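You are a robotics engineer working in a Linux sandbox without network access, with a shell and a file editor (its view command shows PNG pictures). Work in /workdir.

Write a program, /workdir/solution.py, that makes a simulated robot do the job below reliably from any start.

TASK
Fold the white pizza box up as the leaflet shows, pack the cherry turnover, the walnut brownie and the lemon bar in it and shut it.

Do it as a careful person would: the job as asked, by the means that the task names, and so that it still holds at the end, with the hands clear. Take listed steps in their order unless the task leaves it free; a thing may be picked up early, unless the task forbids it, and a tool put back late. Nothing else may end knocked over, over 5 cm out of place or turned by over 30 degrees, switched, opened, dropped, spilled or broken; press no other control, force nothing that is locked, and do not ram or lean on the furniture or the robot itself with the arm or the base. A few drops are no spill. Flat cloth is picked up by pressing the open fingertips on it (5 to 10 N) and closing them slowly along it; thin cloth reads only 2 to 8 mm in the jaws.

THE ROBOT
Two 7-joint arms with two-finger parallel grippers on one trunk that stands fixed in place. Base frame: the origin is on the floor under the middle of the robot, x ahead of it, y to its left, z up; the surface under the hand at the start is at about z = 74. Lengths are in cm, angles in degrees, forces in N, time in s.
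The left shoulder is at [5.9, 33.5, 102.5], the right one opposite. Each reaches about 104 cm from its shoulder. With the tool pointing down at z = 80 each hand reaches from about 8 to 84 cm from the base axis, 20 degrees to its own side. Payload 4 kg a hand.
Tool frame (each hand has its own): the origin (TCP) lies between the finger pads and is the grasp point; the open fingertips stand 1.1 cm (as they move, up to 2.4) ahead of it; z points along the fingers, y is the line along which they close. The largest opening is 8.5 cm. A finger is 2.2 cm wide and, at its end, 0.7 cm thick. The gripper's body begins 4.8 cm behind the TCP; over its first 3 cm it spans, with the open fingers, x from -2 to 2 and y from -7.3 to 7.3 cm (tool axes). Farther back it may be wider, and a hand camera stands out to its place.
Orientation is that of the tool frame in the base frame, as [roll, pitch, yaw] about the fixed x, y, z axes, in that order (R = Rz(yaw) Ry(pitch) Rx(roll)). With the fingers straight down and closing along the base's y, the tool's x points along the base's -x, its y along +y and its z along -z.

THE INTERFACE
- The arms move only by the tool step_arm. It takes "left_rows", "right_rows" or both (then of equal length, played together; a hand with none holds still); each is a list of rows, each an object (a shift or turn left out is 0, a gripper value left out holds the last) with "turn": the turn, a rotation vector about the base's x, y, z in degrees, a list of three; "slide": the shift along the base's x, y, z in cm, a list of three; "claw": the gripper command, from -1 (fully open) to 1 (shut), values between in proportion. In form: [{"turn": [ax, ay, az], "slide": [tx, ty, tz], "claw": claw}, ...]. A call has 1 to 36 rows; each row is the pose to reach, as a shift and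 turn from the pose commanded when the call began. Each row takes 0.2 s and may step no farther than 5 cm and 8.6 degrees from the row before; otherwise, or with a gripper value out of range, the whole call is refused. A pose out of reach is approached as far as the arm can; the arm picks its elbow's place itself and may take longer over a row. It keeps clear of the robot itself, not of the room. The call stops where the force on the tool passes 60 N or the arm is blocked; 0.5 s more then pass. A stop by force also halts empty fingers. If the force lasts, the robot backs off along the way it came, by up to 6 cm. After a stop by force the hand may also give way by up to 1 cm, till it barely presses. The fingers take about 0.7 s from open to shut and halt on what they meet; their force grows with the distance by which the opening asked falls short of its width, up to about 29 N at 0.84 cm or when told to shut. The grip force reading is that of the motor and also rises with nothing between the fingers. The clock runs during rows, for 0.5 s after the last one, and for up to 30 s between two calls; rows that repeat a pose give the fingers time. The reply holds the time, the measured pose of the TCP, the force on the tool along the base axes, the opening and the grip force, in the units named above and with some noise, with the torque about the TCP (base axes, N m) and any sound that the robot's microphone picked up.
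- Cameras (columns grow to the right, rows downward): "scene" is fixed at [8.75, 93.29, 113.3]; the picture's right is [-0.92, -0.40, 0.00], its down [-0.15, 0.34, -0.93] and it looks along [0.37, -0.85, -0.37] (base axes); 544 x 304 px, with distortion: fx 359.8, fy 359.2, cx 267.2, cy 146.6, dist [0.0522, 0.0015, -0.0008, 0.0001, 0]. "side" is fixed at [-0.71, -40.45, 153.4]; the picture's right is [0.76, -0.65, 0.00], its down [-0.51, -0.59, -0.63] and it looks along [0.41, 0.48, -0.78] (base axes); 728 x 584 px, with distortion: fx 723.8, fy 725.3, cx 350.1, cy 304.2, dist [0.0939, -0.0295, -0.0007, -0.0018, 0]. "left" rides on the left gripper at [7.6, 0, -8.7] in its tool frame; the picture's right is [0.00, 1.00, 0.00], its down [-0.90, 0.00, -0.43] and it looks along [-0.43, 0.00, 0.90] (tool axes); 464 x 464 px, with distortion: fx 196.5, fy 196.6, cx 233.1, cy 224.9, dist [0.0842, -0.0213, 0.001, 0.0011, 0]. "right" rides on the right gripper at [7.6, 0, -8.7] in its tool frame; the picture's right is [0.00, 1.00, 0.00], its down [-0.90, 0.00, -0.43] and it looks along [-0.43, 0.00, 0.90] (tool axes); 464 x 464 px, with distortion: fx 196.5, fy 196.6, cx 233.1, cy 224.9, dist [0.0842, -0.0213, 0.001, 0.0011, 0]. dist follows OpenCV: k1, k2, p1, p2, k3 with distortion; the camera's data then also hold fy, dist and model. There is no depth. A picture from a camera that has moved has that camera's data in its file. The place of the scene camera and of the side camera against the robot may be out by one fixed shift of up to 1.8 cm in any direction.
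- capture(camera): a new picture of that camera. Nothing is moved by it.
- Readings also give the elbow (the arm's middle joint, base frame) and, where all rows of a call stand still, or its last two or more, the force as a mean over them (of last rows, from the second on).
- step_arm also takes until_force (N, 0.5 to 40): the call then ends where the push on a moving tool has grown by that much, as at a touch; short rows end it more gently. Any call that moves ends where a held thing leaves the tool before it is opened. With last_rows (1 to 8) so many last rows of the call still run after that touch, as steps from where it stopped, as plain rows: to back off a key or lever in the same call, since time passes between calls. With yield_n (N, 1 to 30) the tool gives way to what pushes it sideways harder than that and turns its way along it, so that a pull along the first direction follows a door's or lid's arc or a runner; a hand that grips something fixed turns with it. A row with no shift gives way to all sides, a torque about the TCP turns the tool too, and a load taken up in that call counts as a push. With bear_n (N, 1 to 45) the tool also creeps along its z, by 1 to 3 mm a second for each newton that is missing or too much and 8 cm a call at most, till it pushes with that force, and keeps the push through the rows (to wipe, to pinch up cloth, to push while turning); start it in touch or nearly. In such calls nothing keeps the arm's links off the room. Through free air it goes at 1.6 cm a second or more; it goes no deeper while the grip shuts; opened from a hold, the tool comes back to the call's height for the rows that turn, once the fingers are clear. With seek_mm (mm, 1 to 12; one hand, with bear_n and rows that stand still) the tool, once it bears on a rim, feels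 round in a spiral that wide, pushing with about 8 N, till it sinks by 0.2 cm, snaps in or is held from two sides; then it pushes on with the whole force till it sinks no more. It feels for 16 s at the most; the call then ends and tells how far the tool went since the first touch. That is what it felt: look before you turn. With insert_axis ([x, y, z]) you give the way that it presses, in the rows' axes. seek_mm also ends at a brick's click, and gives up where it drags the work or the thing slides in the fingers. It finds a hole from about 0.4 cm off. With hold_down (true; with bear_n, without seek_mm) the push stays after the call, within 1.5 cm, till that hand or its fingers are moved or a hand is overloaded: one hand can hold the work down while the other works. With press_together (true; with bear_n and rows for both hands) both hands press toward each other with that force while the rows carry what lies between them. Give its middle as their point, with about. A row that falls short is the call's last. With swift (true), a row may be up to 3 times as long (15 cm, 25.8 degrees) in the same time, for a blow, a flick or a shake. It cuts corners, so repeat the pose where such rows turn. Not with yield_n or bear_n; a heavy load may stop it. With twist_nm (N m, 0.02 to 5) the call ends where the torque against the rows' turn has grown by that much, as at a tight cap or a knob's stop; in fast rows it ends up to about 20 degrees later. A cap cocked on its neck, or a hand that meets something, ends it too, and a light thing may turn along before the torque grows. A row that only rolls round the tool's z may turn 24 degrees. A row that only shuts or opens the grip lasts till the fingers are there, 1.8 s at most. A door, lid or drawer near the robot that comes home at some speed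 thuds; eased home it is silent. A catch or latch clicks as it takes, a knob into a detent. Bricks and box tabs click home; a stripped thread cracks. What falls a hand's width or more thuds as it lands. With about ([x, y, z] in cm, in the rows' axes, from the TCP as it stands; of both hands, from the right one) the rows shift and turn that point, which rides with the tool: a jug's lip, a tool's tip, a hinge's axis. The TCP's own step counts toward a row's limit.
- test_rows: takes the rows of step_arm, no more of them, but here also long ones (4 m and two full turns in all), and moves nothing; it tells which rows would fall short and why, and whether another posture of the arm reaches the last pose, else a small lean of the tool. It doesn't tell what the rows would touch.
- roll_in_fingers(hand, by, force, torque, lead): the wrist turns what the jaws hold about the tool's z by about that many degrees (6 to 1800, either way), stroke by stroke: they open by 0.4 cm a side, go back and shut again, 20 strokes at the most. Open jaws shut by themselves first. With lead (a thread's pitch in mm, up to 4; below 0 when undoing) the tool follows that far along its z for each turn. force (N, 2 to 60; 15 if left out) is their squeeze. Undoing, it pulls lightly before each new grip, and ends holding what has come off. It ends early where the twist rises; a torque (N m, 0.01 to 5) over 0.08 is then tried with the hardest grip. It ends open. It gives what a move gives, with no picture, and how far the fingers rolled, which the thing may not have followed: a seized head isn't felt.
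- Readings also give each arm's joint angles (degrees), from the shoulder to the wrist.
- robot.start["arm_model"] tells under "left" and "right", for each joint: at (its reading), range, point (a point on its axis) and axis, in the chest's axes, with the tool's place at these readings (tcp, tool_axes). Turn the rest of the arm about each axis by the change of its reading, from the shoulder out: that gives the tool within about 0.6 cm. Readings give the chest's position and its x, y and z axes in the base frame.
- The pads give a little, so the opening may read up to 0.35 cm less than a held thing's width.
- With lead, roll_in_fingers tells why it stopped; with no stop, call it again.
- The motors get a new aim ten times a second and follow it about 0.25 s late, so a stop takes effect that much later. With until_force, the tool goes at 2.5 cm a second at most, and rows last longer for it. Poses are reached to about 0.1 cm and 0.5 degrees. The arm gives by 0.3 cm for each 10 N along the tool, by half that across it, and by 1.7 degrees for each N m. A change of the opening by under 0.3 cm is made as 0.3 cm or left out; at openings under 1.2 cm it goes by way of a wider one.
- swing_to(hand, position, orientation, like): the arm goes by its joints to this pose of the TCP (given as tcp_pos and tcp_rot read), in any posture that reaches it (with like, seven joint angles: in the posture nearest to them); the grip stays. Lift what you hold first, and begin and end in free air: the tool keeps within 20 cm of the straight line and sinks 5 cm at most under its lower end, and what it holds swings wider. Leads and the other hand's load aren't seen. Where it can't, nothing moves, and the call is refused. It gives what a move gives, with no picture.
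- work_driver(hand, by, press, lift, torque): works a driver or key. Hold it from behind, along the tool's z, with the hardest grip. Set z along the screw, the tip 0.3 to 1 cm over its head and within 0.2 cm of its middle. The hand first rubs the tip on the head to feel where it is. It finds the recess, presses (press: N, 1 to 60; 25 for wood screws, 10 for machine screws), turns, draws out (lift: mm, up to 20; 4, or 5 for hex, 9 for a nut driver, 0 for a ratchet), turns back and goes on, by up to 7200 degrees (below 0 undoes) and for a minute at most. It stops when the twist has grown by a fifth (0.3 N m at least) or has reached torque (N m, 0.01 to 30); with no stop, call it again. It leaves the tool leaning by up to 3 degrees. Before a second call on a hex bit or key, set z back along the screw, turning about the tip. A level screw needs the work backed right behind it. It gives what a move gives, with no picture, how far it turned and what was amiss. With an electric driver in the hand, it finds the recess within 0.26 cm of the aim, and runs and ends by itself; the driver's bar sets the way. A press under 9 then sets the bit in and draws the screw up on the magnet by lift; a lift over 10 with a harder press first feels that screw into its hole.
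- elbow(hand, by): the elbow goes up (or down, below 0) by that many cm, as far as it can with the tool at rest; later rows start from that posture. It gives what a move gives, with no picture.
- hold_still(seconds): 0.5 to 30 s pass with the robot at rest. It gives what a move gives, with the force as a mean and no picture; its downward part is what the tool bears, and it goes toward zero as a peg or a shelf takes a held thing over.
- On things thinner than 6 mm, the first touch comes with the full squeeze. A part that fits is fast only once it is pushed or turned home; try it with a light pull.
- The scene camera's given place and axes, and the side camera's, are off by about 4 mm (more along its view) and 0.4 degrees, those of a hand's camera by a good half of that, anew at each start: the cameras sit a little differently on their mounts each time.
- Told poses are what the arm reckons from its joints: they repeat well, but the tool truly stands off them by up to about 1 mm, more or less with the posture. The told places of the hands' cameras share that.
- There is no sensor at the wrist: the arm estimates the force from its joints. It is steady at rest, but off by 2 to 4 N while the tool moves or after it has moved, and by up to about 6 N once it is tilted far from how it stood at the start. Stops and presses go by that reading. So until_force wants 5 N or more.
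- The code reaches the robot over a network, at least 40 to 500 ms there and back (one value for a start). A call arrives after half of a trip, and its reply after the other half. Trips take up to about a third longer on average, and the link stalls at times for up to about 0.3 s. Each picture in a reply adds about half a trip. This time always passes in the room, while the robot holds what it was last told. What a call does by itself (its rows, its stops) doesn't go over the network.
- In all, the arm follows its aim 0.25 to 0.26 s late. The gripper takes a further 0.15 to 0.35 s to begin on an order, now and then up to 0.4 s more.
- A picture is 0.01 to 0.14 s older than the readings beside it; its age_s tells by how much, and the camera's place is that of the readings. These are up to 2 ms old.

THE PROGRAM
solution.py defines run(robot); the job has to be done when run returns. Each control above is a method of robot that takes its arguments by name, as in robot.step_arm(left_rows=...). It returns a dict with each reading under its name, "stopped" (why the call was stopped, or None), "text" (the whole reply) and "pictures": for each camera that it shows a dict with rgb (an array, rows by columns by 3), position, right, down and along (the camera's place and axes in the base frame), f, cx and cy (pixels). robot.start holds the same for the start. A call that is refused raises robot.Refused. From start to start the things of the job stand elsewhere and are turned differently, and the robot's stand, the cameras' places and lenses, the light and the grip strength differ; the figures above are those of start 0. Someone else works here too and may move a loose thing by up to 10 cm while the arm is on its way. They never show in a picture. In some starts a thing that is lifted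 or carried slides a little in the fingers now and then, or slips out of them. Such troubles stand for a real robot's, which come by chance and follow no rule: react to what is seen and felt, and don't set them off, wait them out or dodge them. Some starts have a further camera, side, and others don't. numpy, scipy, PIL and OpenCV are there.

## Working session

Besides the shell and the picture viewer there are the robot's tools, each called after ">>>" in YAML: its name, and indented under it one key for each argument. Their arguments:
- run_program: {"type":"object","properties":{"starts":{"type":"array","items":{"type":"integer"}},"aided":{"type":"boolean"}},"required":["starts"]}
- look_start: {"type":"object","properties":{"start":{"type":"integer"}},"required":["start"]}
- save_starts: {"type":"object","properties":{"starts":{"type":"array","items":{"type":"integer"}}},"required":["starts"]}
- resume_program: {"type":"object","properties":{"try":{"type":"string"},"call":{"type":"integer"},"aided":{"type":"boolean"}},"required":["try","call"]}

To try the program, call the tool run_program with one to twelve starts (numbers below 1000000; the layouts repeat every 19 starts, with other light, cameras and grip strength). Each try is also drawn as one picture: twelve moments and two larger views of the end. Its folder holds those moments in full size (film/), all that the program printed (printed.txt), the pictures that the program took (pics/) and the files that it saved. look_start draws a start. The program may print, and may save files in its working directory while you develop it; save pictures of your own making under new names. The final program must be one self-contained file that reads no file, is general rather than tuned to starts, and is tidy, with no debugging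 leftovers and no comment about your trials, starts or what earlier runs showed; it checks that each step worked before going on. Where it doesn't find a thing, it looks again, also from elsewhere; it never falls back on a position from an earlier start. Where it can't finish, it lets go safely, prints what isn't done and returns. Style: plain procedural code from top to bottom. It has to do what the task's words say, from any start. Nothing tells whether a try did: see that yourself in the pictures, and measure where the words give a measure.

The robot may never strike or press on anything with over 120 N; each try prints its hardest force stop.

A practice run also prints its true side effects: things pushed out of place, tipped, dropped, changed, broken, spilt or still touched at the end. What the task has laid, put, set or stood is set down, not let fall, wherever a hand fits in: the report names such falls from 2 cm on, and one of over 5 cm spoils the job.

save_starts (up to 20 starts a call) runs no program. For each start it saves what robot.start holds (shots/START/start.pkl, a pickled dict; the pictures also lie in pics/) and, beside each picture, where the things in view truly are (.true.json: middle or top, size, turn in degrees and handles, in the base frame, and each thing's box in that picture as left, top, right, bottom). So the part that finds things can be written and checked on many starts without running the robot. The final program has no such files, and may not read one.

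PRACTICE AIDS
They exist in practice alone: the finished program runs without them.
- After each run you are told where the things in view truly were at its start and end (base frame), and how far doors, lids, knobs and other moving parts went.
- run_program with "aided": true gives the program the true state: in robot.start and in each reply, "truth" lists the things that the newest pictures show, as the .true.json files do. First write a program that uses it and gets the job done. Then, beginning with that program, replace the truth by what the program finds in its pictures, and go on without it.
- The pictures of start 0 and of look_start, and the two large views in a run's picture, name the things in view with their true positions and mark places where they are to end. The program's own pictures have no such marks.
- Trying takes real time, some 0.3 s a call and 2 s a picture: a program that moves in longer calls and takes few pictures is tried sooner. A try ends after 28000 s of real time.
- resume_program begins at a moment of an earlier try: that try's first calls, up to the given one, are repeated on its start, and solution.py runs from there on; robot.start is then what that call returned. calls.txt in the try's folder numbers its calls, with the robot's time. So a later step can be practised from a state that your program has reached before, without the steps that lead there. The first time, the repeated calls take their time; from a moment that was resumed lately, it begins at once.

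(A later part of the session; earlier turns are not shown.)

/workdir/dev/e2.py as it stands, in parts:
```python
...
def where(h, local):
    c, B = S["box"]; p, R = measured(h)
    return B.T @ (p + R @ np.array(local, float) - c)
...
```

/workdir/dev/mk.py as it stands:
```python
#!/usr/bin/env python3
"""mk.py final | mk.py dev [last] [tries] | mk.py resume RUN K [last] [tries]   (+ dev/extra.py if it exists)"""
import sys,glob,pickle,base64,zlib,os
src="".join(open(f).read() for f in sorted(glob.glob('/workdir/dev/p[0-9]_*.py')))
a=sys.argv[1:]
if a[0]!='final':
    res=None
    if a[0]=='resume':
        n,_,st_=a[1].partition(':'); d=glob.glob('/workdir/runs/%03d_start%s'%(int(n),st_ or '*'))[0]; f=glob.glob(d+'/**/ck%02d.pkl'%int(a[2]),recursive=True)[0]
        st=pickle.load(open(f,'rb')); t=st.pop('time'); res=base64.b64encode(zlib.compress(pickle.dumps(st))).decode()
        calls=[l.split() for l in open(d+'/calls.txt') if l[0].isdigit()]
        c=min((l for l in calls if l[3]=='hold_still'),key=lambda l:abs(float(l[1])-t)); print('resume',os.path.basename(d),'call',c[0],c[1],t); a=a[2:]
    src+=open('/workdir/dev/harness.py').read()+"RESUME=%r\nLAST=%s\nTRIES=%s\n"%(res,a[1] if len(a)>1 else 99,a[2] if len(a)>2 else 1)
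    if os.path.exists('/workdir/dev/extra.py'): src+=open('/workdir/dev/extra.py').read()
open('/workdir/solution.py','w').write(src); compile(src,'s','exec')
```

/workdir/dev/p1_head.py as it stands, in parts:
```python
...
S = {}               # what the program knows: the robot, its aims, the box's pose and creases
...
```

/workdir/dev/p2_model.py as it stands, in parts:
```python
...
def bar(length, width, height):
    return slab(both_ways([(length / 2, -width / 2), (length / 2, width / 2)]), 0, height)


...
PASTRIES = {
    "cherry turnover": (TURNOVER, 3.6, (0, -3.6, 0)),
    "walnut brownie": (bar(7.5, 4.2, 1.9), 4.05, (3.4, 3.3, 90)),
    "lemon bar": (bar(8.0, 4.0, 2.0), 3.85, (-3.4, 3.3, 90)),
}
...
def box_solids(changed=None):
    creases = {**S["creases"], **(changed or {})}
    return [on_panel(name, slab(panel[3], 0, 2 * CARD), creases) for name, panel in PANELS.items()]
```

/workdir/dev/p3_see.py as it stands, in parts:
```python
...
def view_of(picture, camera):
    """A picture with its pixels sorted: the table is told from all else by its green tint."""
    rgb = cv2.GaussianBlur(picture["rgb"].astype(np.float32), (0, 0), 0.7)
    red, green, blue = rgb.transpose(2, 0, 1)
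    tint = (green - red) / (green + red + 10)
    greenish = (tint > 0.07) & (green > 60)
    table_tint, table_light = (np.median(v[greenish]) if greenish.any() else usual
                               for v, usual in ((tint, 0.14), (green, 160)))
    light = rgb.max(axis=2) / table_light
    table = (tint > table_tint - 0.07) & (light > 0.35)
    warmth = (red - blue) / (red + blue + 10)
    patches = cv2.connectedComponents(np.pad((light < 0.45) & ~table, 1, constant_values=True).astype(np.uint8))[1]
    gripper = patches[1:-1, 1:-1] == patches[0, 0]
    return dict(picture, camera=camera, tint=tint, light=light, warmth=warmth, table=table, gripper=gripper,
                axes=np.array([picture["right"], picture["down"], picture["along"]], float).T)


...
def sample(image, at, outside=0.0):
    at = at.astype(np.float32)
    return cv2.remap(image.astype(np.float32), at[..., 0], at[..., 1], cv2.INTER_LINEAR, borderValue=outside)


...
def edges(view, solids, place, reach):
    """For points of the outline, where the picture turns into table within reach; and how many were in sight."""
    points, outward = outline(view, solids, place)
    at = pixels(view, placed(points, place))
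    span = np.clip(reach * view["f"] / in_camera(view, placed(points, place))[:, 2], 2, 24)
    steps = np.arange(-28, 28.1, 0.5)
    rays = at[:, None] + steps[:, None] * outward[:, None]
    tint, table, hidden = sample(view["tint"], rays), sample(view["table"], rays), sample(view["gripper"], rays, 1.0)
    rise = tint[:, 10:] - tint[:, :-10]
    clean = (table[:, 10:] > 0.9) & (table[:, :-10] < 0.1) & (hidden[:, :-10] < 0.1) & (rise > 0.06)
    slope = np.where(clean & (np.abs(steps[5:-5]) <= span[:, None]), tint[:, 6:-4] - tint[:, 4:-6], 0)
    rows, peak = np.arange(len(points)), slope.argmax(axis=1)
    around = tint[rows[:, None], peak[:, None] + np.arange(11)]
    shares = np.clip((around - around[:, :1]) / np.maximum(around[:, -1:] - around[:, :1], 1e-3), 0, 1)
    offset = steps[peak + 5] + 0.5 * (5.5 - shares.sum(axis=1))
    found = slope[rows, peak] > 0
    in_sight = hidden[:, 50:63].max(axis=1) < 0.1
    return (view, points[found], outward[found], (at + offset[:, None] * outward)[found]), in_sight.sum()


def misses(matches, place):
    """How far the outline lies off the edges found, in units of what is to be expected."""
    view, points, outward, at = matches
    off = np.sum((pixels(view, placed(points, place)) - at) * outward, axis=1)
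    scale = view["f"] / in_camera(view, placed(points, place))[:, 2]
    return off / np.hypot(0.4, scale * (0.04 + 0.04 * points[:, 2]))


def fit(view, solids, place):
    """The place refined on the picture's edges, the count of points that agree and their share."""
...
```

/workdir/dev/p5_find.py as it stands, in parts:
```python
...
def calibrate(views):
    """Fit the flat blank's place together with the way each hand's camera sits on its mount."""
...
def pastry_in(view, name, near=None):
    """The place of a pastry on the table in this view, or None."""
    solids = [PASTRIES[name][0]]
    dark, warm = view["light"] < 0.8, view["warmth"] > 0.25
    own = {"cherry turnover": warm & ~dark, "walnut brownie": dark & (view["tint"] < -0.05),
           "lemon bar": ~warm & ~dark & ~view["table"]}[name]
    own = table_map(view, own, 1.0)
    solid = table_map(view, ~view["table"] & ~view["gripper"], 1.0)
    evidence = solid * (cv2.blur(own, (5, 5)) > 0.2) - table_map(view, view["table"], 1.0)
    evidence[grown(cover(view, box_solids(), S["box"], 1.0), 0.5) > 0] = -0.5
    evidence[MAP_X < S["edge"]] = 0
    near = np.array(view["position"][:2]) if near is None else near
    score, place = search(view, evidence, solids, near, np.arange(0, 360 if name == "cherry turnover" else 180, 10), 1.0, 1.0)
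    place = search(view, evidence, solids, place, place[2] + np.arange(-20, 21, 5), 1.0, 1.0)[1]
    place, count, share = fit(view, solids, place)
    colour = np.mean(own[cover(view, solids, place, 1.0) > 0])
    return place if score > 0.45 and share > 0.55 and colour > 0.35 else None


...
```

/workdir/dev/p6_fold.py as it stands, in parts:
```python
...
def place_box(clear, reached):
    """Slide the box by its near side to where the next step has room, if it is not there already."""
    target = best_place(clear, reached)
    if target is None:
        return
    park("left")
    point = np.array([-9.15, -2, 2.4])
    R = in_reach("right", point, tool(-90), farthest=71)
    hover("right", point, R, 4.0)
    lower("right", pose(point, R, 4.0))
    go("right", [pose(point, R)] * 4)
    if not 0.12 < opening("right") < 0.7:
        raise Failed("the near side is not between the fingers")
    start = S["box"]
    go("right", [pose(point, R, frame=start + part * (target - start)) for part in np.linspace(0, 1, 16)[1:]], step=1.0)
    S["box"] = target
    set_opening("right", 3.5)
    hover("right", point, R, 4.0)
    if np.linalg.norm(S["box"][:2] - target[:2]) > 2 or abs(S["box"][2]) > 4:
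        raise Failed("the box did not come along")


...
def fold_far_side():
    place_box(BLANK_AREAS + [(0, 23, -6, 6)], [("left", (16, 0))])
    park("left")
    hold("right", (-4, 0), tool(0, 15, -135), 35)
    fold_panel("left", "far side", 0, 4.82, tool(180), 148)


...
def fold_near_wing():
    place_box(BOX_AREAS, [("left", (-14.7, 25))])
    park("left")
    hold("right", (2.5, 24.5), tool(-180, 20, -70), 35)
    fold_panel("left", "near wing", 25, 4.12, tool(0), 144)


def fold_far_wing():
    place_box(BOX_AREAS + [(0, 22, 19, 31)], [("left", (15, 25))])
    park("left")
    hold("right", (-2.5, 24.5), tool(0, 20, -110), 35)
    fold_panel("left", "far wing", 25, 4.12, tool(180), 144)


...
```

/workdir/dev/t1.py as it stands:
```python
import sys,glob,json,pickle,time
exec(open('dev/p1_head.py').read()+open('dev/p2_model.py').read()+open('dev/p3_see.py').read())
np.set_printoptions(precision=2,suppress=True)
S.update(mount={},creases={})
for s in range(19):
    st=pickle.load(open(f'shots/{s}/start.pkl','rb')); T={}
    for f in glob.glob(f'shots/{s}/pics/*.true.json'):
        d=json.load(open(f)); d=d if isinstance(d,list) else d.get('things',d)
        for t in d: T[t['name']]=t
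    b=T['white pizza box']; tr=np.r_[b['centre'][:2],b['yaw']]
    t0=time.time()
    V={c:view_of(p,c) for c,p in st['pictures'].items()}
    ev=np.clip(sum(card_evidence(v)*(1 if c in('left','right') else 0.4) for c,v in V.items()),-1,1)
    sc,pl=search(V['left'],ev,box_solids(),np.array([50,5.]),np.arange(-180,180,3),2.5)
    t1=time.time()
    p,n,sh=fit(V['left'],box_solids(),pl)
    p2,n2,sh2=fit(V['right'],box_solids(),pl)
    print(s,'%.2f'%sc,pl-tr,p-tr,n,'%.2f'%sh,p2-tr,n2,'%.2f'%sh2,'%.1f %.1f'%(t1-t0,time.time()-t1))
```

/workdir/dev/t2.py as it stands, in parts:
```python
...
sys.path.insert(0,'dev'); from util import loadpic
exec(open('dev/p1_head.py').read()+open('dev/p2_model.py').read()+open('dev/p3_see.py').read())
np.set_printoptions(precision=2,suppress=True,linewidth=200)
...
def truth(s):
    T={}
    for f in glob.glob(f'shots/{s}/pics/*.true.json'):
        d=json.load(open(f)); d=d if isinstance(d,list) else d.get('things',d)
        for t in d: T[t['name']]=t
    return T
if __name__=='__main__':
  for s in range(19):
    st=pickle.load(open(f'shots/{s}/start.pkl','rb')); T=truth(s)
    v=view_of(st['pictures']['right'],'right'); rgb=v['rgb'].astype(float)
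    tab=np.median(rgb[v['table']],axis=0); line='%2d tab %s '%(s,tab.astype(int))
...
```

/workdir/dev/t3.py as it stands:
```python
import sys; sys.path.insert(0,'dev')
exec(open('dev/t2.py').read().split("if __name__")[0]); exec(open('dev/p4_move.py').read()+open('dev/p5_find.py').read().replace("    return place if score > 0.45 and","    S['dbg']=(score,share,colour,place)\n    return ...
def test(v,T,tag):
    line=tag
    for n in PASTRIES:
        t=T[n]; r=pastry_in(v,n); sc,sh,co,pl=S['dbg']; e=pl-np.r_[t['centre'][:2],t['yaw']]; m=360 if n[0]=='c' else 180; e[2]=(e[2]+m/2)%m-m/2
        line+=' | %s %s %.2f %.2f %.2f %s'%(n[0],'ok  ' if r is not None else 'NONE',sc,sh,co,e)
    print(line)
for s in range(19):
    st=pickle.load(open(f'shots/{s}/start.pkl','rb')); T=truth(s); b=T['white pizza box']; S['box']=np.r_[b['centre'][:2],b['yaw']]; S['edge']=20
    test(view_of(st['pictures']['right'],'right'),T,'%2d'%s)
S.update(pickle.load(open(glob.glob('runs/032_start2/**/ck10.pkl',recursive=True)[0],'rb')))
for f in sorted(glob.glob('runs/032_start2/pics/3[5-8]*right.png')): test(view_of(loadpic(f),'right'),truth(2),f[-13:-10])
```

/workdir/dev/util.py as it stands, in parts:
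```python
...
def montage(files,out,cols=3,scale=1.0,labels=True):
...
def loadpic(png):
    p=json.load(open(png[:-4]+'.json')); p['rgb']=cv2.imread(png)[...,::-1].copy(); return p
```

View /tmp/m.png

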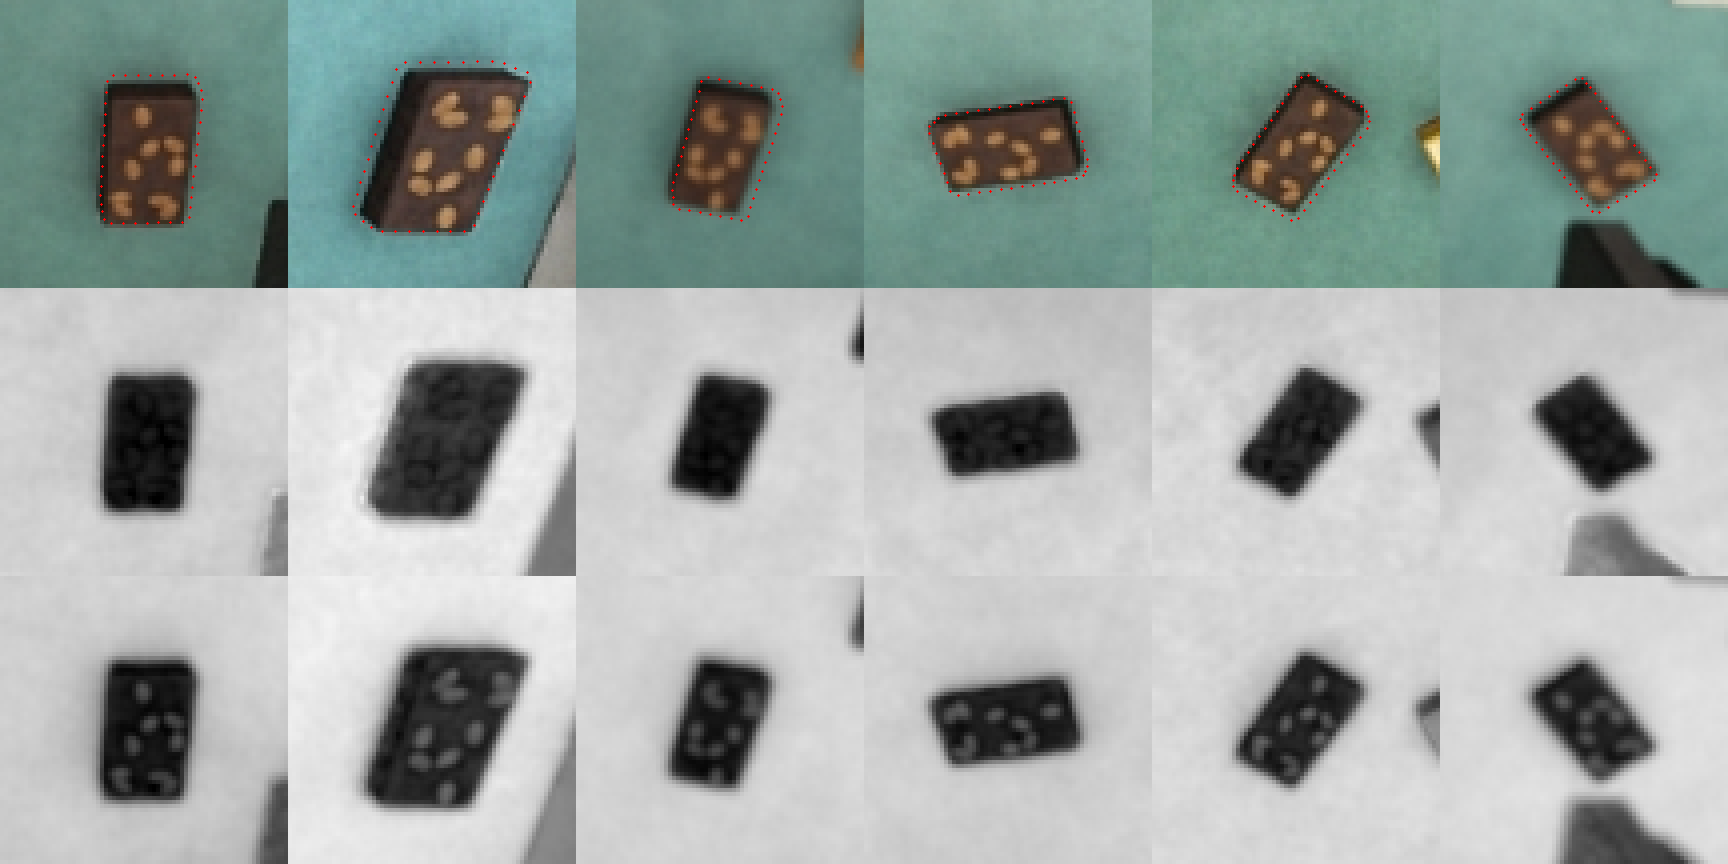

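```bash
cd /workdir && python3 - <<'EOF'
p='dev/p3_see.py'; s=open(p).read()
old=s[s.index("    tint, table, hidden = sample("):s.index("    found = slope[rows, peak] > 0")]
new='''    likeness = sample(view["tint"] + 0.25 * np.minimum(view["light"], 1), rays)
    table, hidden = sample(view["table"], rays), sample(view["gripper"], rays, 1.0)
    clean = (table[:, 10:] > 0.9) & (hidden[:, :-10] < 0.1) & (likeness[:, 10:] - likeness[:, :-10] > 0.07)
    slope = np.where(clean & (np.abs(steps[5:-5]) <= span[:, None]), likeness[:, 6:-4] - likeness[:, 4:-6], 0)
    rows, peak = np.arange(len(points)), slope.argmax(axis=1)
    around = likeness[rows[:, None], peak[:, None] + np.arange(11)]
    shares = np.clip((around - around[:, :1]) / np.maximum(around[:, -1:] - around[:, :1], 1e-3), 0, 1)
    offset = steps[peak + 5] + 0.5 * (5.5 - shares.sum(axis=1))
'''
s=s.replace(old,new)
s=s.replace('''    in_sight = hidden[:, 50:63].max(axis=1) < 0.1
''','''    in_sight = found | (hidden[:, 50:63].max(axis=1) < 0.1)
''')
open(p,'w').write(s)
EOF
cat > /tmp/v.py <<'EOF'
import sys; sys.path.insert(0,'dev')
exec(open('dev/t2.py').read().split("if __name__")[0])
for name in ('walnut brownie','lemon bar'):
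  V=[]
  for s in range(19):
    st=pickle.load(open(f'shots/{s}/start.pkl','rb')); t=truth(s)[name]; v=view_of(st['pictures']['right'],'right'); V.append((v,np.r_[t['centre'][:2],t['yaw']]))
  print(name,t)
  L0,W0,H0=t['size']
  for dl in (0,-.2,-.4):
    for dh in (0,-.2,-.4):
      r=[]
      for v,pl in V:
        sol=[bar(L0+dl,W0+dl,H0+dh)]; p,c,sh=fit(v,sol,pl); m,_=edges(v,sol,p,0.5)
        if len(m[1])>20: e=misses(m,p); r.append((np.median(e),np.median(np.abs(e)),sh,np.linalg.norm((p-pl)[:2])))
      print(dl,dh,np.mean(r,axis=0))
EOF
python3 /tmp/v.py; python3 dev/t1.py
```

```text
walnut brownie {'name': 'walnut brownie', 'centre': [41.4, -12.0, 74.9], 'size': [7.5, 4.2, 1.9], 'yaw': -164.0, 'tilt': 0, 'foot_top_z': [74.0, 75.9], 'box': [-4, 85, 60, 145]}
0 0 [0.89 0.9  0.86 0.36]
0 -0.2 [0.73 0.75 0.92 0.36]
0 -0.4 [0.52 0.57 0.97 0.36]
-0.2 0 [0.16 0.45 0.97 0.32]
-0.2 -0.2 [-0.02  0.4   1.    0.32]
-0.2 -0.4 [-0.27  0.46  1.    0.33]
-0.4 0 [-0.45  0.62  0.97  0.3 ]
-0.4 -0.2 [-0.73  0.79  0.95  0.3 ]
-0.4 -0.4 [-0.96  1.    0.88  0.29]
lemon bar {'name': 'lemon bar', 'centre': [53.2, -16.8, 75.0], 'size': [8.0, 4.0, 2.0], 'yaw': 4.0, 'tilt': 0, 'foot_top_z': [74.0, 76.0], 'box': [4, 165, 57, 210]}
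0 0 [-0.71  0.87  0.87  0.34]
0 -0.2 [-0.93  1.08  0.82  0.34]
0 -0.4 [-1.04  1.26  0.71  0.35]
-0.2 0 [-0.98  1.29  0.73  0.45]
-0.2 -0.2 [-1.09  1.36  0.62  0.46]
-0.2 -0.4 [-1.09  1.51  0.54  0.48]
-0.4 0 [-1.32  1.62  0.56  0.56]
-0.4 -0.2 [-1.34  1.64  0.52  0.57]
-0.4 -0.4 [-1.21  1.62  0.51  0.58]
0 0.73 [-0.2  0.6  1. ] [ 0.06 -0.44  0.06] 113 0.66 [ 0.28 -0.18 -0.41] 89 0.95 0.7 0.2
1 0.60 [-0.6 -0.1 -1. ] [ 0.08  0.1  -0.06] 112 0.81 [ 0.42  0.17 -1.1 ] 34 0.74 0.6 0.2
2 0.80 [-0.4  0.2 -1. ] [-0.35  0.2  -0.41] 231 0.93 [-0.14 -0.27  0.06] 72 0.81 0.6 0.2
3 0.82 [-0.1  0.1  0. ] [-0.12  0.07 -0.68] 205 0.83 [ 0.17 -0.2  -1.16] 99 0.90 0.6 0.2
4 0.77 [-0.2  0.2  0. ] [-0.2  -0.06  0.31] 162 0.76 [-0.16 -0.27 -0.18] 97 0.78 0.6 0.2
5 0.84 [0.1 0.2 1. ] [-0.15  0.04 -0.17] 204 0.81 [ 0.09 -0.46 -0.4 ] 109 0.96 0.6 0.2
6 0.87 [-0.6  0.1 -1. ] [-0.36 -0.01  0.03] 217 0.91 [-0.18 -0.58 -0.05] 78 0.97 0.6 0.2
7 0.81 [ 0.  -0.1 -2. ] [-0.02 -0.19 -0.13] 218 0.86 [-0.38 -0.15 -0.03] 87 1.00 0.6 0.2
8 0.86 [0.1 0.2 0. ] [-0.16 -0.29 -0.17] 233 0.99 [ 0.17 -0.08 -0.71] 99 0.76 0.6 0.2
9 0.60 [ 0.6 -0.1  0. ] [ 0.34 -0.31 -0.06] 148 0.75 [-0.29 -0.7   0.1 ] 108 1.00 0.6 0.2
10 0.80 [ 0.1  0.  -2. ] [ 0.05  0.12 -0.47] 243 0.99 [-0.27 -0.5   0.02] 91 0.93 0.6 0.2
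11 0.80 [0.  0.4 0. ] [-0.16  0.18 -0.43] 227 0.96 [-0.01 -0.42 -0.62] 116 0.97 0.6 0.2
12 0.83 [ 0.2 -0.2  1. ] [ 0.16 -0.4   0.59] 131 0.87 [ 0.29 -0.17 -0.22] 116 0.91 0.6 0.2
13 0.86 [-0.2 -0.3  1. ] [-0.47 -0.02 -0.07] 130 0.57 [-0.55 -0.72  0.46] 85 0.91 0.6 0.2
14 0.80 [ 0.1  0.4 -1. ] [-0.1  -0.19  0.05] 218 0.89 [ 0.45 -0.18  0.06] 118 0.98 0.7 0.2
15 0.66 [0.3 0.8 0. ] [-0.04 -0.57  0.42] 96 0.73 [ 0.06 -0.15 -0.14] 59 0.88 0.6 0.2
16 0.63 [0.1 0.  0. ] [-0.05 -0.09  0.43] 176 0.70 [-0.03 -0.11  0.16] 83 0.78 0.7 0.2
17 0.78 [ 0.3  0.7 -1. ] [ 0.12  0.37 -0.59] 210 0.96 [-0.06 -0.24 -0.55] 127 0.96 0.7 0.2
18 0.85 [-0.1 -0.5  0. ] [-0.07 -0.34 -0.37] 223 0.94 [-0.6  -0.23  0.74] 27 1.00 0.6 0.2
```

```bash
cd /workdir && sed -i 's/bar(7.5, 4.2, 1.9)/bar(7.3, 4.0, 1.7)/; s/bar(8.0, 4.0, 2.0)/bar(8.1, 4.1, 2.0)/' dev/p2_model.py && sed -i 's/score > 0.45 and share > 0.55/score > 0.6 and share > 0.6/' dev/p5_find.py && sed -i 's/score > 0.45 and/score > 0.6 and/g' dev/t3.py && python3 dev/t3.py | cut -c1-170 | grep -c NONE; python3 dev/mk.py resume 32:2 10 14 1
```

```text
9
resume 032_start2 call 307 811.0 811.0
```

>>> resume_program:
  try: "032_start2"
  call: 307
  aided: true

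```text
start 2: the program ran to its end; ended at 1096 s after 128 calls; force stops 0; side effects: none; picture: runs/033_start2/film.png
truly, at the start (base frame, cm): white pizza box middle [58.9, 25.8, 74.1], turned 25.0 degrees; cherry turnover middle [41.6, -15.9, 75.0], turned -150.0 degrees; white pizza box inside top [58.8, 26.0, 74.3], turned 25.0 degrees; walnut brownie middle [54.9, -23.3, 74.9], turned -125.0 degrees; lemon bar middle [56.2, -2.3, 75.0], turned 88.0 degrees; white pizza box left side middle [48.4, 21.0, 74.1], turned to 0.0 degrees (shut 90.0, open 0.0); white pizza box left back ear middle [43.3, 31.9, 74.1], turned to 0.0 degrees (shut 90.0, open 0.0); white pizza box back wall middle [53.8, 36.8, 74.1], turned to -0.0 degrees (shut 90.0, open 0.0); white pizza box left front ear middle [53.5, 9.9, 74.1], turned to -0.0 degrees (shut 90.0, open 0.0); white pizza box left lid wing middle [39.2, 43.1, 74.1], turned to 0.0 degrees (shut 90.0, open 0.0); white pizza box front wall middle [63.9, 14.9, 74.1], turned to -0.0 degrees (shut 90.0, open 0.0); white pizza box lid middle [48.9, 47.3, 74.1], turned to 0.0 degrees (shut 90.0, open 0.0); white pizza box right side middle [69.4, 30.7, 74.1], turned to 0.0 degrees (shut 90.0, open 0.0); white pizza box right back ear middle [64.3, 41.6, 74.1], turned to 0.0 degrees (shut 90.0, open 0.0); white pizza box wall top middle [65.1, 12.4, 74.1], turned to -0.0 degrees (shut 90.0, open 0.0); white pizza box inner wall middle [66.2, 9.9, 74.1], turned to 0.0 degrees (shut 90.0, open 0.0)
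truly, at the end (base frame, cm): white pizza box middle [46.9, 14.0, 74.1], turned 1.0 degrees; cherry turnover middle [47.0, 10.3, 75.3], turned -178.0 degrees; white pizza box inside top [46.9, 14.2, 74.3], turned 1.0 degrees; walnut brownie middle [50.2, 17.4, 75.2], turned -89.0 degrees; lemon bar middle [43.5, 17.2, 75.3], turned 91.0 degrees; white pizza box wall top middle [47.0, 4.6, 79.0], turned to 87.8 degrees (shut 90.0, open 0.0); white pizza box front wall middle [47.0, 4.3, 76.6], turned to 89.4 degrees (shut 90.0, open 0.0); white pizza box inner wall middle [47.0, 5.0, 76.6], turned to 91.3 degrees (shut 90.0, open 0.0); white pizza box lid flap middle [47.0, 5.4, 76.3], turned to 88.5 degrees (shut 90.0, open 0.0); white pizza box right front ear middle [53.3, 4.7, 76.6], turned to 89.6 degrees (shut 90.0, open 0.0); white pizza box left front ear middle [40.8, 4.5, 76.6], turned to 89.6 degrees (shut 90.0, open 0.0); white pizza box lid middle [46.9, 14.5, 78.6], turned to 91.8 degrees (shut 90.0, open 0.0); white pizza box right lid wing middle [55.6, 14.3, 76.7], turned to 88.3 degrees (shut 90.0, open 0.0); white pizza box left lid wing middle [38.1, 14.1, 76.7], turned to 87.8 degrees (shut 90.0, open 0.0); white pizza box right side middle [56.1, 14.1, 76.6], turned to 89.5 degrees (shut 90.0, open 0.0); white pizza box left side middle [37.7, 13.8, 76.6], turned to 89.6 degrees (shut 90.0, open 0.0)
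truly, parts that move: white pizza box left side turns from 90 (shut) to 0 (open) degrees: 0 at the start, 0 to 146.5 on the way, 89.6 at the end; white pizza box left back ear turns from 90 (shut) to 0 (open) degrees: 0 at the start, -27.9 to 159.7 on the way, 94.3 at the end; white pizza box back wall turns from 90 (shut) to 0 (open) degrees: -0 at the start, -0.7 to 90.6 on the way, 90.3 at the end; white pizza box left front ear turns from 90 (shut) to 0 (open) degrees: -0 at the start, -27.9 to 139.3 on the way, 89.6 at the end; white pizza box left lid wing turns from 90 (shut) to 0 (open) degrees: 0 at the start, 0 to 144 on the way, 87.8 at the end; white pizza box front wall turns from 90 (shut) to 0 (open) degrees: -0 at the start, -0 to 91.8 on the way, 89.4 at the end; white pizza box lid turns from 90 (shut) to 0 (open) degrees: 0 at the start, -0.7 to 91.8 on the way, 91.8 at the end; white pizza box right side turns from 90 (shut) to 0 (open) degrees: 0 at the start, 0 to 146.7 on the way, 89.5 at the end
.5  0.2]
  over 3.81 5.6 [-1.4 -0.2  2.3]
  down 3.81 4.7 [-0.3 -1.1  1.8]
   look r t=859 [46.97 13.95  0.46] err [-0.03 -0.05  0.46] moved 0.2 82/0.94 FW=89 IW=89 LBE=94 LFE=90 LS=90 LF=81 RBE=93 RFE=90 RS=89 WT=90
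== 11 packing the walnut brownie t=860.2
   see walnut brownie [ 55.01 -23.34  54.85] true ([54.9, -23.3, 74.9], -125.0, 0) ['40/1.00']
   see walnut brownie [ 54.93 -23.31  55.21] true ([54.9, -23.3, 74.9], -125.0, 0) ['40/1.00']
grip walnut brownie 4.05 4.07 0.8 [-1.1  0.   1.8]
  up 4.03 0.8 [-0.5 -0.9  0.1]
  over 4.03 0.5 [-0.8 -1.1 -0.2]
  down 4.07 1.4 [-0.6 -0.7  2.1]
   look r t=894 [47.15 13.97  0.84] err [ 0.15 -0.03  0.84] moved 0.3 108/0.89 FW=89 IW=89 LBE=94 LFE=90 LS=90 RBE=93 RFE=90 RLW=88 RS=89 WT=90
== 12 packing the lemon bar t=895.4
   see lemon bar [56.12 -2.39 88.02] true ([56.2, -2.3, 75.0], 88.0, 0) ['44/1.00']
   see lemon bar None true ([56.2, -2.3, 75.0], 88.0, 0) ['44/1.00']
   see lemon bar [56.13 -2.39 87.85] true ([56.2, -2.3, 75.0], 88.0, 0) ['44/1.00']
   see lemon bar None true ([56.2, -2.3, 75.0], 88.0, 0) ['44/1.00']
   see lemon bar [56.12 -2.43 88.13] true ([56.2, -2.3, 75.0], 88.0, 0) ['44/1.00']
   see lemon bar [56.24 -2.4  88.26] true ([56.2, -2.3, 75.0], 88.0, 0) ['44/1.00']
grip lemon bar 3.85 3.96 3.0 [ 0.2 -0.1  1. ]
  up 3.96 2.7 [-1.1 -1.   0.8]
  over 3.96 3.2 [-0.8 -0.9 -1.1]
  down 3.96 3.4 [-0.8 -0.4  0.7]
   look r t=945 [47.01 14.    0.65] err [0.01 0.   0.65] moved 0.2 119/0.98 FW=89 IW=89 LBE=94 LFE=90 LLW=86 LS=90 RBE=93 RFE=90 RS=89 WT=90
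== 13 raising the lid t=946.3
   place None edge 31.5
   look r t=956 [47.01 13.87  0.76] err [ 0.01 -0.13  0.76] moved 0.1 151/0.99 FW=89 IW=89 LBE=94 LFE=90 LS=90 LF=81 RBE=93 RFE=90 RS=89 WT=90
   look l t=970 [47.04 13.82  0.85] err [ 0.14 -0.08  0.37] moved 0.1 175/1.00 FW=90 IW=91 LBE=94 LFE=90 LS=90 LF=81 RFE=90 RLW=88 RS=89 WT=90
== 14 shutting the lid t=1009.5
   look r t=1052 [46.93 14.03  0.93] err [ 0.03 -0.07 -0.07] moved 0.3 149/0.97 BW=91 FW=89 LBE=94 LLW=88 LS=90 L=71 LF=81 RBE=93 RLW=88 RS=89 WT=88
gap 18.03 3.51 [-3.1 -2.8  1.6] [-0.2  3.3 -1.3]
gap 17.76 3.51 [-3.2 -2.2  2.2] [-0.1  3.6 -1.2]
   look r t=1096 [46.92 13.87  0.82] err [ 0.02 -0.13 -0.18] moved 0.2 161/0.95 FW=89 IW=91 LFE=90 LLW=88 LS=90 L=92 LF=88 RFE=90 RLW=88 RS=90 WT=88
   peek t=1096 [46.9, 14.0, 74.1] 1.0 FW=89 IW=91 LFE=90 LLW=88 LS=90 L=92 LF=88 RFE=90 RLW=88 RS=90 WT=88 [('c', [47.0, 10.3, 75.3], 0), ('w', [50.2, 17.4, 75.2], 0), ('l', [43.5, 17.2, 75.3], 0)]
```

View /workdir/runs/033_start2/film.png

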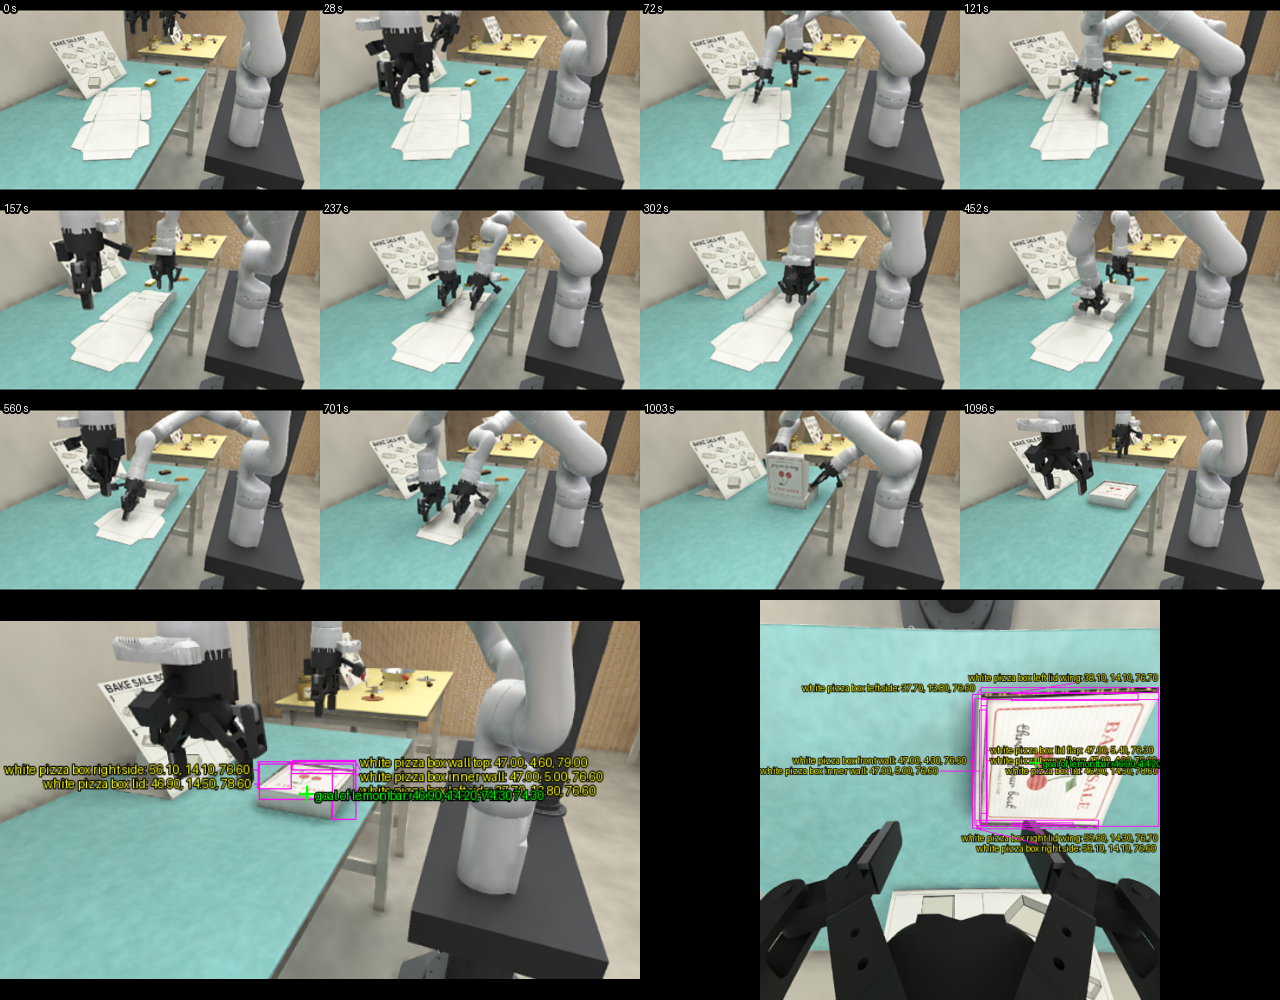

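```bash
cd /workdir && head -12 runs/033_start2/printed.txt | cut -c1-200; mkdir -p dev/bak && cp dev/p?_*.py dev/bak/
```

```text
== 10 packing the cherry turnover t=812.1
   see cherry turnover None true ([41.6, -15.9, 75.0], -150.0, 0) ['18/0.56']
   see cherry turnover None true ([41.6, -15.9, 75.0], -150.0, 0) ['20/0.59']
   see cherry turnover None true ([41.6, -15.9, 75.0], -150.0, 0) ['13/0.38']
   see cherry turnover None true ([41.6, -15.9, 75.0], -150.0, 0) ['17/0.55']
   see cherry turnover [ 41.79 -15.82 209.48] true ([41.6, -15.9, 75.0], -150.0, 0) ['28/0.82']
   see cherry turnover [ 41.71 -15.8  209.81] true ([41.6, -15.9, 75.0], -150.0, 0) ['29/0.85']
grip cherry turnover 3.6 3.81 5.5 [-0.9 -1.2 -0.8]
  up 3.81 4.8 [-0.7 -0.5  0.2]
  over 3.81 5.6 [-1.4 -0.2  2.3]
  down 3.81 4.7 [-0.3 -1.1  1.8]
   look r t=859 [46.97 13.95  0.46] err [-0.03 -0.05  0.46] moved 0.2 82/0.94 FW=89 IW=89 LBE=94 LFE=90 LS=90 LF=81 RBE=93 RFE=90 RS=89 WT=90
```

```bash
cd /workdir && head -30 runs/032_start2/calls.txt | tail -12; cat > dev/t4.py <<'EOF'
import sys,re; sys.path.insert(0,'dev')
exec(open('dev/t2.py').read().split("if __name__")[0])
AB=dict(LS='near side',RS='far side',LBE='near back ear',RBE='far back ear',LFE='near front ear',RFE='far front ear',FW='front',WT='rim',IW='inner',LLW='near wing',RLW='far wing',LF='flap',BW='back',L='lid')
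def data(d):
    calls=[l.split() for l in open(d+'/calls.txt') if l[0].isdigit()]
    caps=[(int(c[0]),float(c[1])) for c in calls if c[3]=='capture']; cr={}; out=[]
    mount=pickle.load(open(sorted(glob.glob(d+'/**/ck*.pkl',recursive=True))[-1],'rb'))['mount']
    for l in open(d+'/printed.txt'):
        m=re.match(r'   look (.) t=(\d+) \[(.*?)\] err \[(.*?)\]',l)
        if not m: continue
        for a,b in re.findall(r'([A-Z]+)=(-?\d+)',l): cr[AB[a]]=float(b)
        tr=np.array(m[3].split(),float)-np.array(m[4].split(),float); cam={'l':'left','r':'right'}[m[1]]
        n=min(caps,key=lambda c:abs(c[1]-int(m[2])-0.7))[0]; f=glob.glob(d+'/pics/%03d_%s.png'%(n,cam))
        if f: out.append((f[0],cam,tr,{k:(-20 if v<0 else v) for k,v in cr.items()}))
    return out
src=open('dev/p3_see.py').read(); base='view["tint"] + 0.25 * np.minimum(view["light"], 1)'
src=src.replace('    return dict(picture, camera=camera,','    return dict(picture, chroma=(green-red)/table_light, camera=camera,')
exec(open('dev/p4_move.py').read()+open('dev/p5_find.py').read())
for feat in (base,'view["tint"]','0.6*view["chroma"]','0.5*view["tint"]+0.3*view["chroma"]'):
  exec(src.replace(base,feat)); E=[]
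  for d in ('runs/032_start16','runs/032_start1','runs/032_start2'):
    D=data(d); S.update(creases={},mount={},box=D[0][2]); calibrate([view_of(loadpic(f),c) for f,c,_,_ in D[:6]]); e0=S['box']-D[0][2]
    for f,cam,tr,cr in D[6:]:
        S['creases']=cr; v=view_of(loadpic(f),cam); p,c,sh=fit(v,box_solids(),tr+[.2,-.2,.3]); E.append(np.r_[np.abs(p-tr),c,sh])
    print('  cal',e0)
  E=np.array(E); print(feat,len(E),'mean',E.mean(0),'p95',np.percentile(E[:,:3],95,axis=0),'min',E[:,3:].min(0),'p10',np.percentile(E[:,3:],10,axis=0))
  for n in PASTRIES:
    r=[]
    for s in range(19):
      st=pickle.load(open(f'shots/{s}/start.pkl','rb')); t=truth(s)[n]; v=view_of(st['pictures']['right'],'right'); pl=np.r_[t['centre'][:2],t['yaw']]; S['mount']={}
      sol=[PASTRIES[n][0]]; p,c,sh=fit(v,sol,pl); m,_=edges(v,sol,p,0.5)
      if len(m[1])>20: e=misses(m,p); r.append((np.median(e),np.median(np.abs(e)),sh,np.linalg.norm((p-pl)[:2])))
    print('   ',n,np.mean(r,axis=0),np.min(r,axis=0)[2])
EOF
python3 dev/t4.py
```

```text
19 34.3 s capture
20 37.8 s step_arm
21 38.9 s hold_still
22 39.0 s capture
23 42.7 s step_arm
24 44.4 s hold_still
25 53.0 s step_arm
26 54.1 s hold_still
27 54.1 s capture
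28 58.7 s step_arm
29 59.5 s step_arm
30 60.6 s step_arm
  cal [ 0.07 -0.1   0.08]
  cal [-0.87 -1.3  -4.12]
  cal [-0.24 -0.7   0.57]/workdir/dev/t4.py:26: RuntimeWarning: Mean of empty slice.
  E=np.array(E); print(feat,len(E),'mean',E.mean(0),'p95',np.percentile(E[:,:3],95,axis=0),'min',E[:,3:].min(0),'p10',np.percentile(E[:,3:],10,axis=0))
numpy/_core/_methods.py:144: RuntimeWarning: invalid value encountered in scalar divide
  ret = ret.dtype.type(ret / rcount)
Traceback (most recent call last):
  File "/workdir/dev/t4.py", line 26, in <module>
    E=np.array(E); print(feat,len(E),'mean',E.mean(0),'p95',np.percentile(E[:,:3],95,axis=0),'min',E[:,3:].min(0),'p10',np.percentile(E[:,3:],10,axis=0))
                                                                          ~^^^^^^
IndexError: too many indices for array: array is 1-dimensional, but 2 were indexed
```

```bash
cd /workdir && python3 - <<'EOF'
p='dev/t4.py'; s=open(p).read()
s=s.replace("caps=[(int(c[0]),float(c[1])) for c in calls if c[3]=='capture'];","caps=list(zip([f for f in sorted(glob.glob(d+'/pics/*.png')) if '/000_' not in f],[float(c[1]) for c in calls if c[3]=='capture']));")
s=s.replace("n=min(caps,key=lambda c:abs(c[1]-int(m[2])-0.7))[0]; f=glob.glob(d+'/pics/%03d_%s.png'%(n,cam))","f=[min([c for c in caps if cam in c[0]],key=lambda c:abs(c[1]-int(m[2])-0.7))[0]]")
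open(p,'w').write(s)
EOF
ls runs/032_start2/pics | head -12; python3 dev/t4.py
```

```text
000_left.json
000_left.png
000_right.json
000_right.png
000_scene.json
000_scene.png
000_side.json
000_side.png
007_left.json
007_left.png
011_left.json
011_left.png
  cal [ 0.04 -0.04  0.11]
  cal [0.04 0.03 0.1 ]
  cal [0.04 0.01 0.23]
view["tint"] + 0.25 * np.minimum(view["light"], 1) 66 mean [ 0.09  0.12  0.25 92.55  0.82] p95 [0.25 0.24 0.76] min [41.    0.49] p10 [59.    0.59]
    cherry turnover [-0.93  1.07  0.71  0.34] 0.5294117647058824
    walnut brownie [-0.02  0.4   1.    0.32] 0.975
    lemon bar [-0.43  0.69  0.91  0.3 ] 0.6363636363636364
  cal [ 0.05 -0.04  0.11]
  cal [0.04 0.03 0.09]
  cal [0.05 0.01 0.22]
view["tint"] 66 mean [ 0.06  0.09  0.23 94.08  0.83] p95 [0.18 0.2  0.68] min [34.    0.28] p10 [61.   0.6]
    cherry turnover [-0.77  0.81  0.93  0.27] 0.6764705882352942
    walnut brownie [0.7  0.75 0.92 0.37] 0.675
    lemon bar [0.06 0.51 0.99 0.25] 0.9090909090909091
  cal [ 0.03 -0.04  0.1 ]
  cal [0.03 0.04 0.1 ]
  cal [0.03 0.01 0.17]
0.6*view["chroma"] 66 mean [ 0.06  0.14  0.21 87.91  0.78] p95 [0.14 0.23 0.58] min [33.    0.27] p10 [49.   0.5]
    cherry turnover [-0.61  0.67  0.98  0.27] 0.7941176470588235
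    walnut brownie [0.12 0.34 0.99 0.32] 0.925
    lemon bar [0.33 0.52 0.99 0.24] 0.9318181818181818
  cal [ 0.04 -0.04  0.1 ]
  cal [0.04 0.04 0.1 ]
  cal [0.04 0.01 0.19]
0.5*view["tint"]+0.3*view["chroma"] 66 mean [ 0.06  0.09  0.21 92.05  0.82] p95 [0.16 0.21 0.69] min [35.    0.29] p10 [57.    0.57]
    cherry turnover [-0.7   0.74  0.96  0.27] 0.7941176470588235
    walnut brownie [0.58 0.66 0.96 0.36] 0.775
    lemon bar [0.19 0.49 0.99 0.24] 0.9318181818181818
```

```bash
cd /workdir && python3 - <<'EOF'
p='dev/t4.py'; s=open(p).read()
s=s.replace("""for feat in (base,'view["tint"]','0.6*view["chroma"]','0.5*view["tint"]+0.3*view["chroma"]'):""","""for feat in ('0.9*view["chroma"]','0.5*view["tint"]+0.6*view["chroma"]','0.7*view["tint"]+0.4*view["chroma"]+0.1*np.minimum(view["light"],1)'):""").replace("    print('  cal',e0)\n","")
open(p,'w').write(s)
EOF
python3 dev/t4.py
```

```text
0.9*view["chroma"] 66 mean [ 0.07  0.09  0.23 93.44  0.82] p95 [0.21 0.22 0.75] min [35.    0.28] p10 [56.5   0.59]
    cherry turnover [-0.6   0.66  0.97  0.27] 0.7941176470588235
    walnut brownie [0.11 0.35 0.99 0.32] 0.9
    lemon bar [0.33 0.53 1.   0.24] 0.9545454545454546
0.5*view["tint"]+0.6*view["chroma"] 66 mean [ 0.06  0.09  0.22 95.06  0.83] p95 [0.18 0.22 0.71] min [37.    0.29] p10 [62.5  0.6]
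    cherry turnover [-0.65  0.71  0.97  0.27] 0.8235294117647058
    walnut brownie [0.51 0.6  0.97 0.35] 0.825
    lemon bar [0.23 0.5  0.99 0.24] 0.9318181818181818
0.7*view["tint"]+0.4*view["chroma"]+0.1*np.minimum(view["light"],1) 66 mean [ 0.07  0.1   0.23 94.92  0.83] p95 [0.21 0.22 0.75] min [40.    0.39] p10 [60.    0.61]
    cherry turnover [-0.84  0.88  0.91  0.28] 0.6764705882352942
    walnut brownie [0.24 0.45 0.99 0.34] 0.85
    lemon bar [-0.01  0.52  0.99  0.25] 0.9318181818181818
```

```bash
cd /workdir && ls runs/033_start2/pics/*right.png | tail -22 | xargs -n1 basename | tr '\n' ' '; python3 -c "
import sys; sys.path.insert(0,'dev')
from util import *
f=sorted(glob.glob('runs/033_start2/pics/*_right.png'))
montage([f[i] for i in (-11,-9,-4,-3,-2,-1)],'/tmp/m.png',3,1.1)"
```

```text
357_right.png 360_right.png 363_right.png 366_right.png 369_right.png 372_right.png 383_right.png 388_right.png 391_right.png 402_right.png 407_right.png 410_right.png 413_right.png 416_right.png 419_right.png 422_right.png 433_right.png 438_right.png 466_right.png 484_right.png 
```

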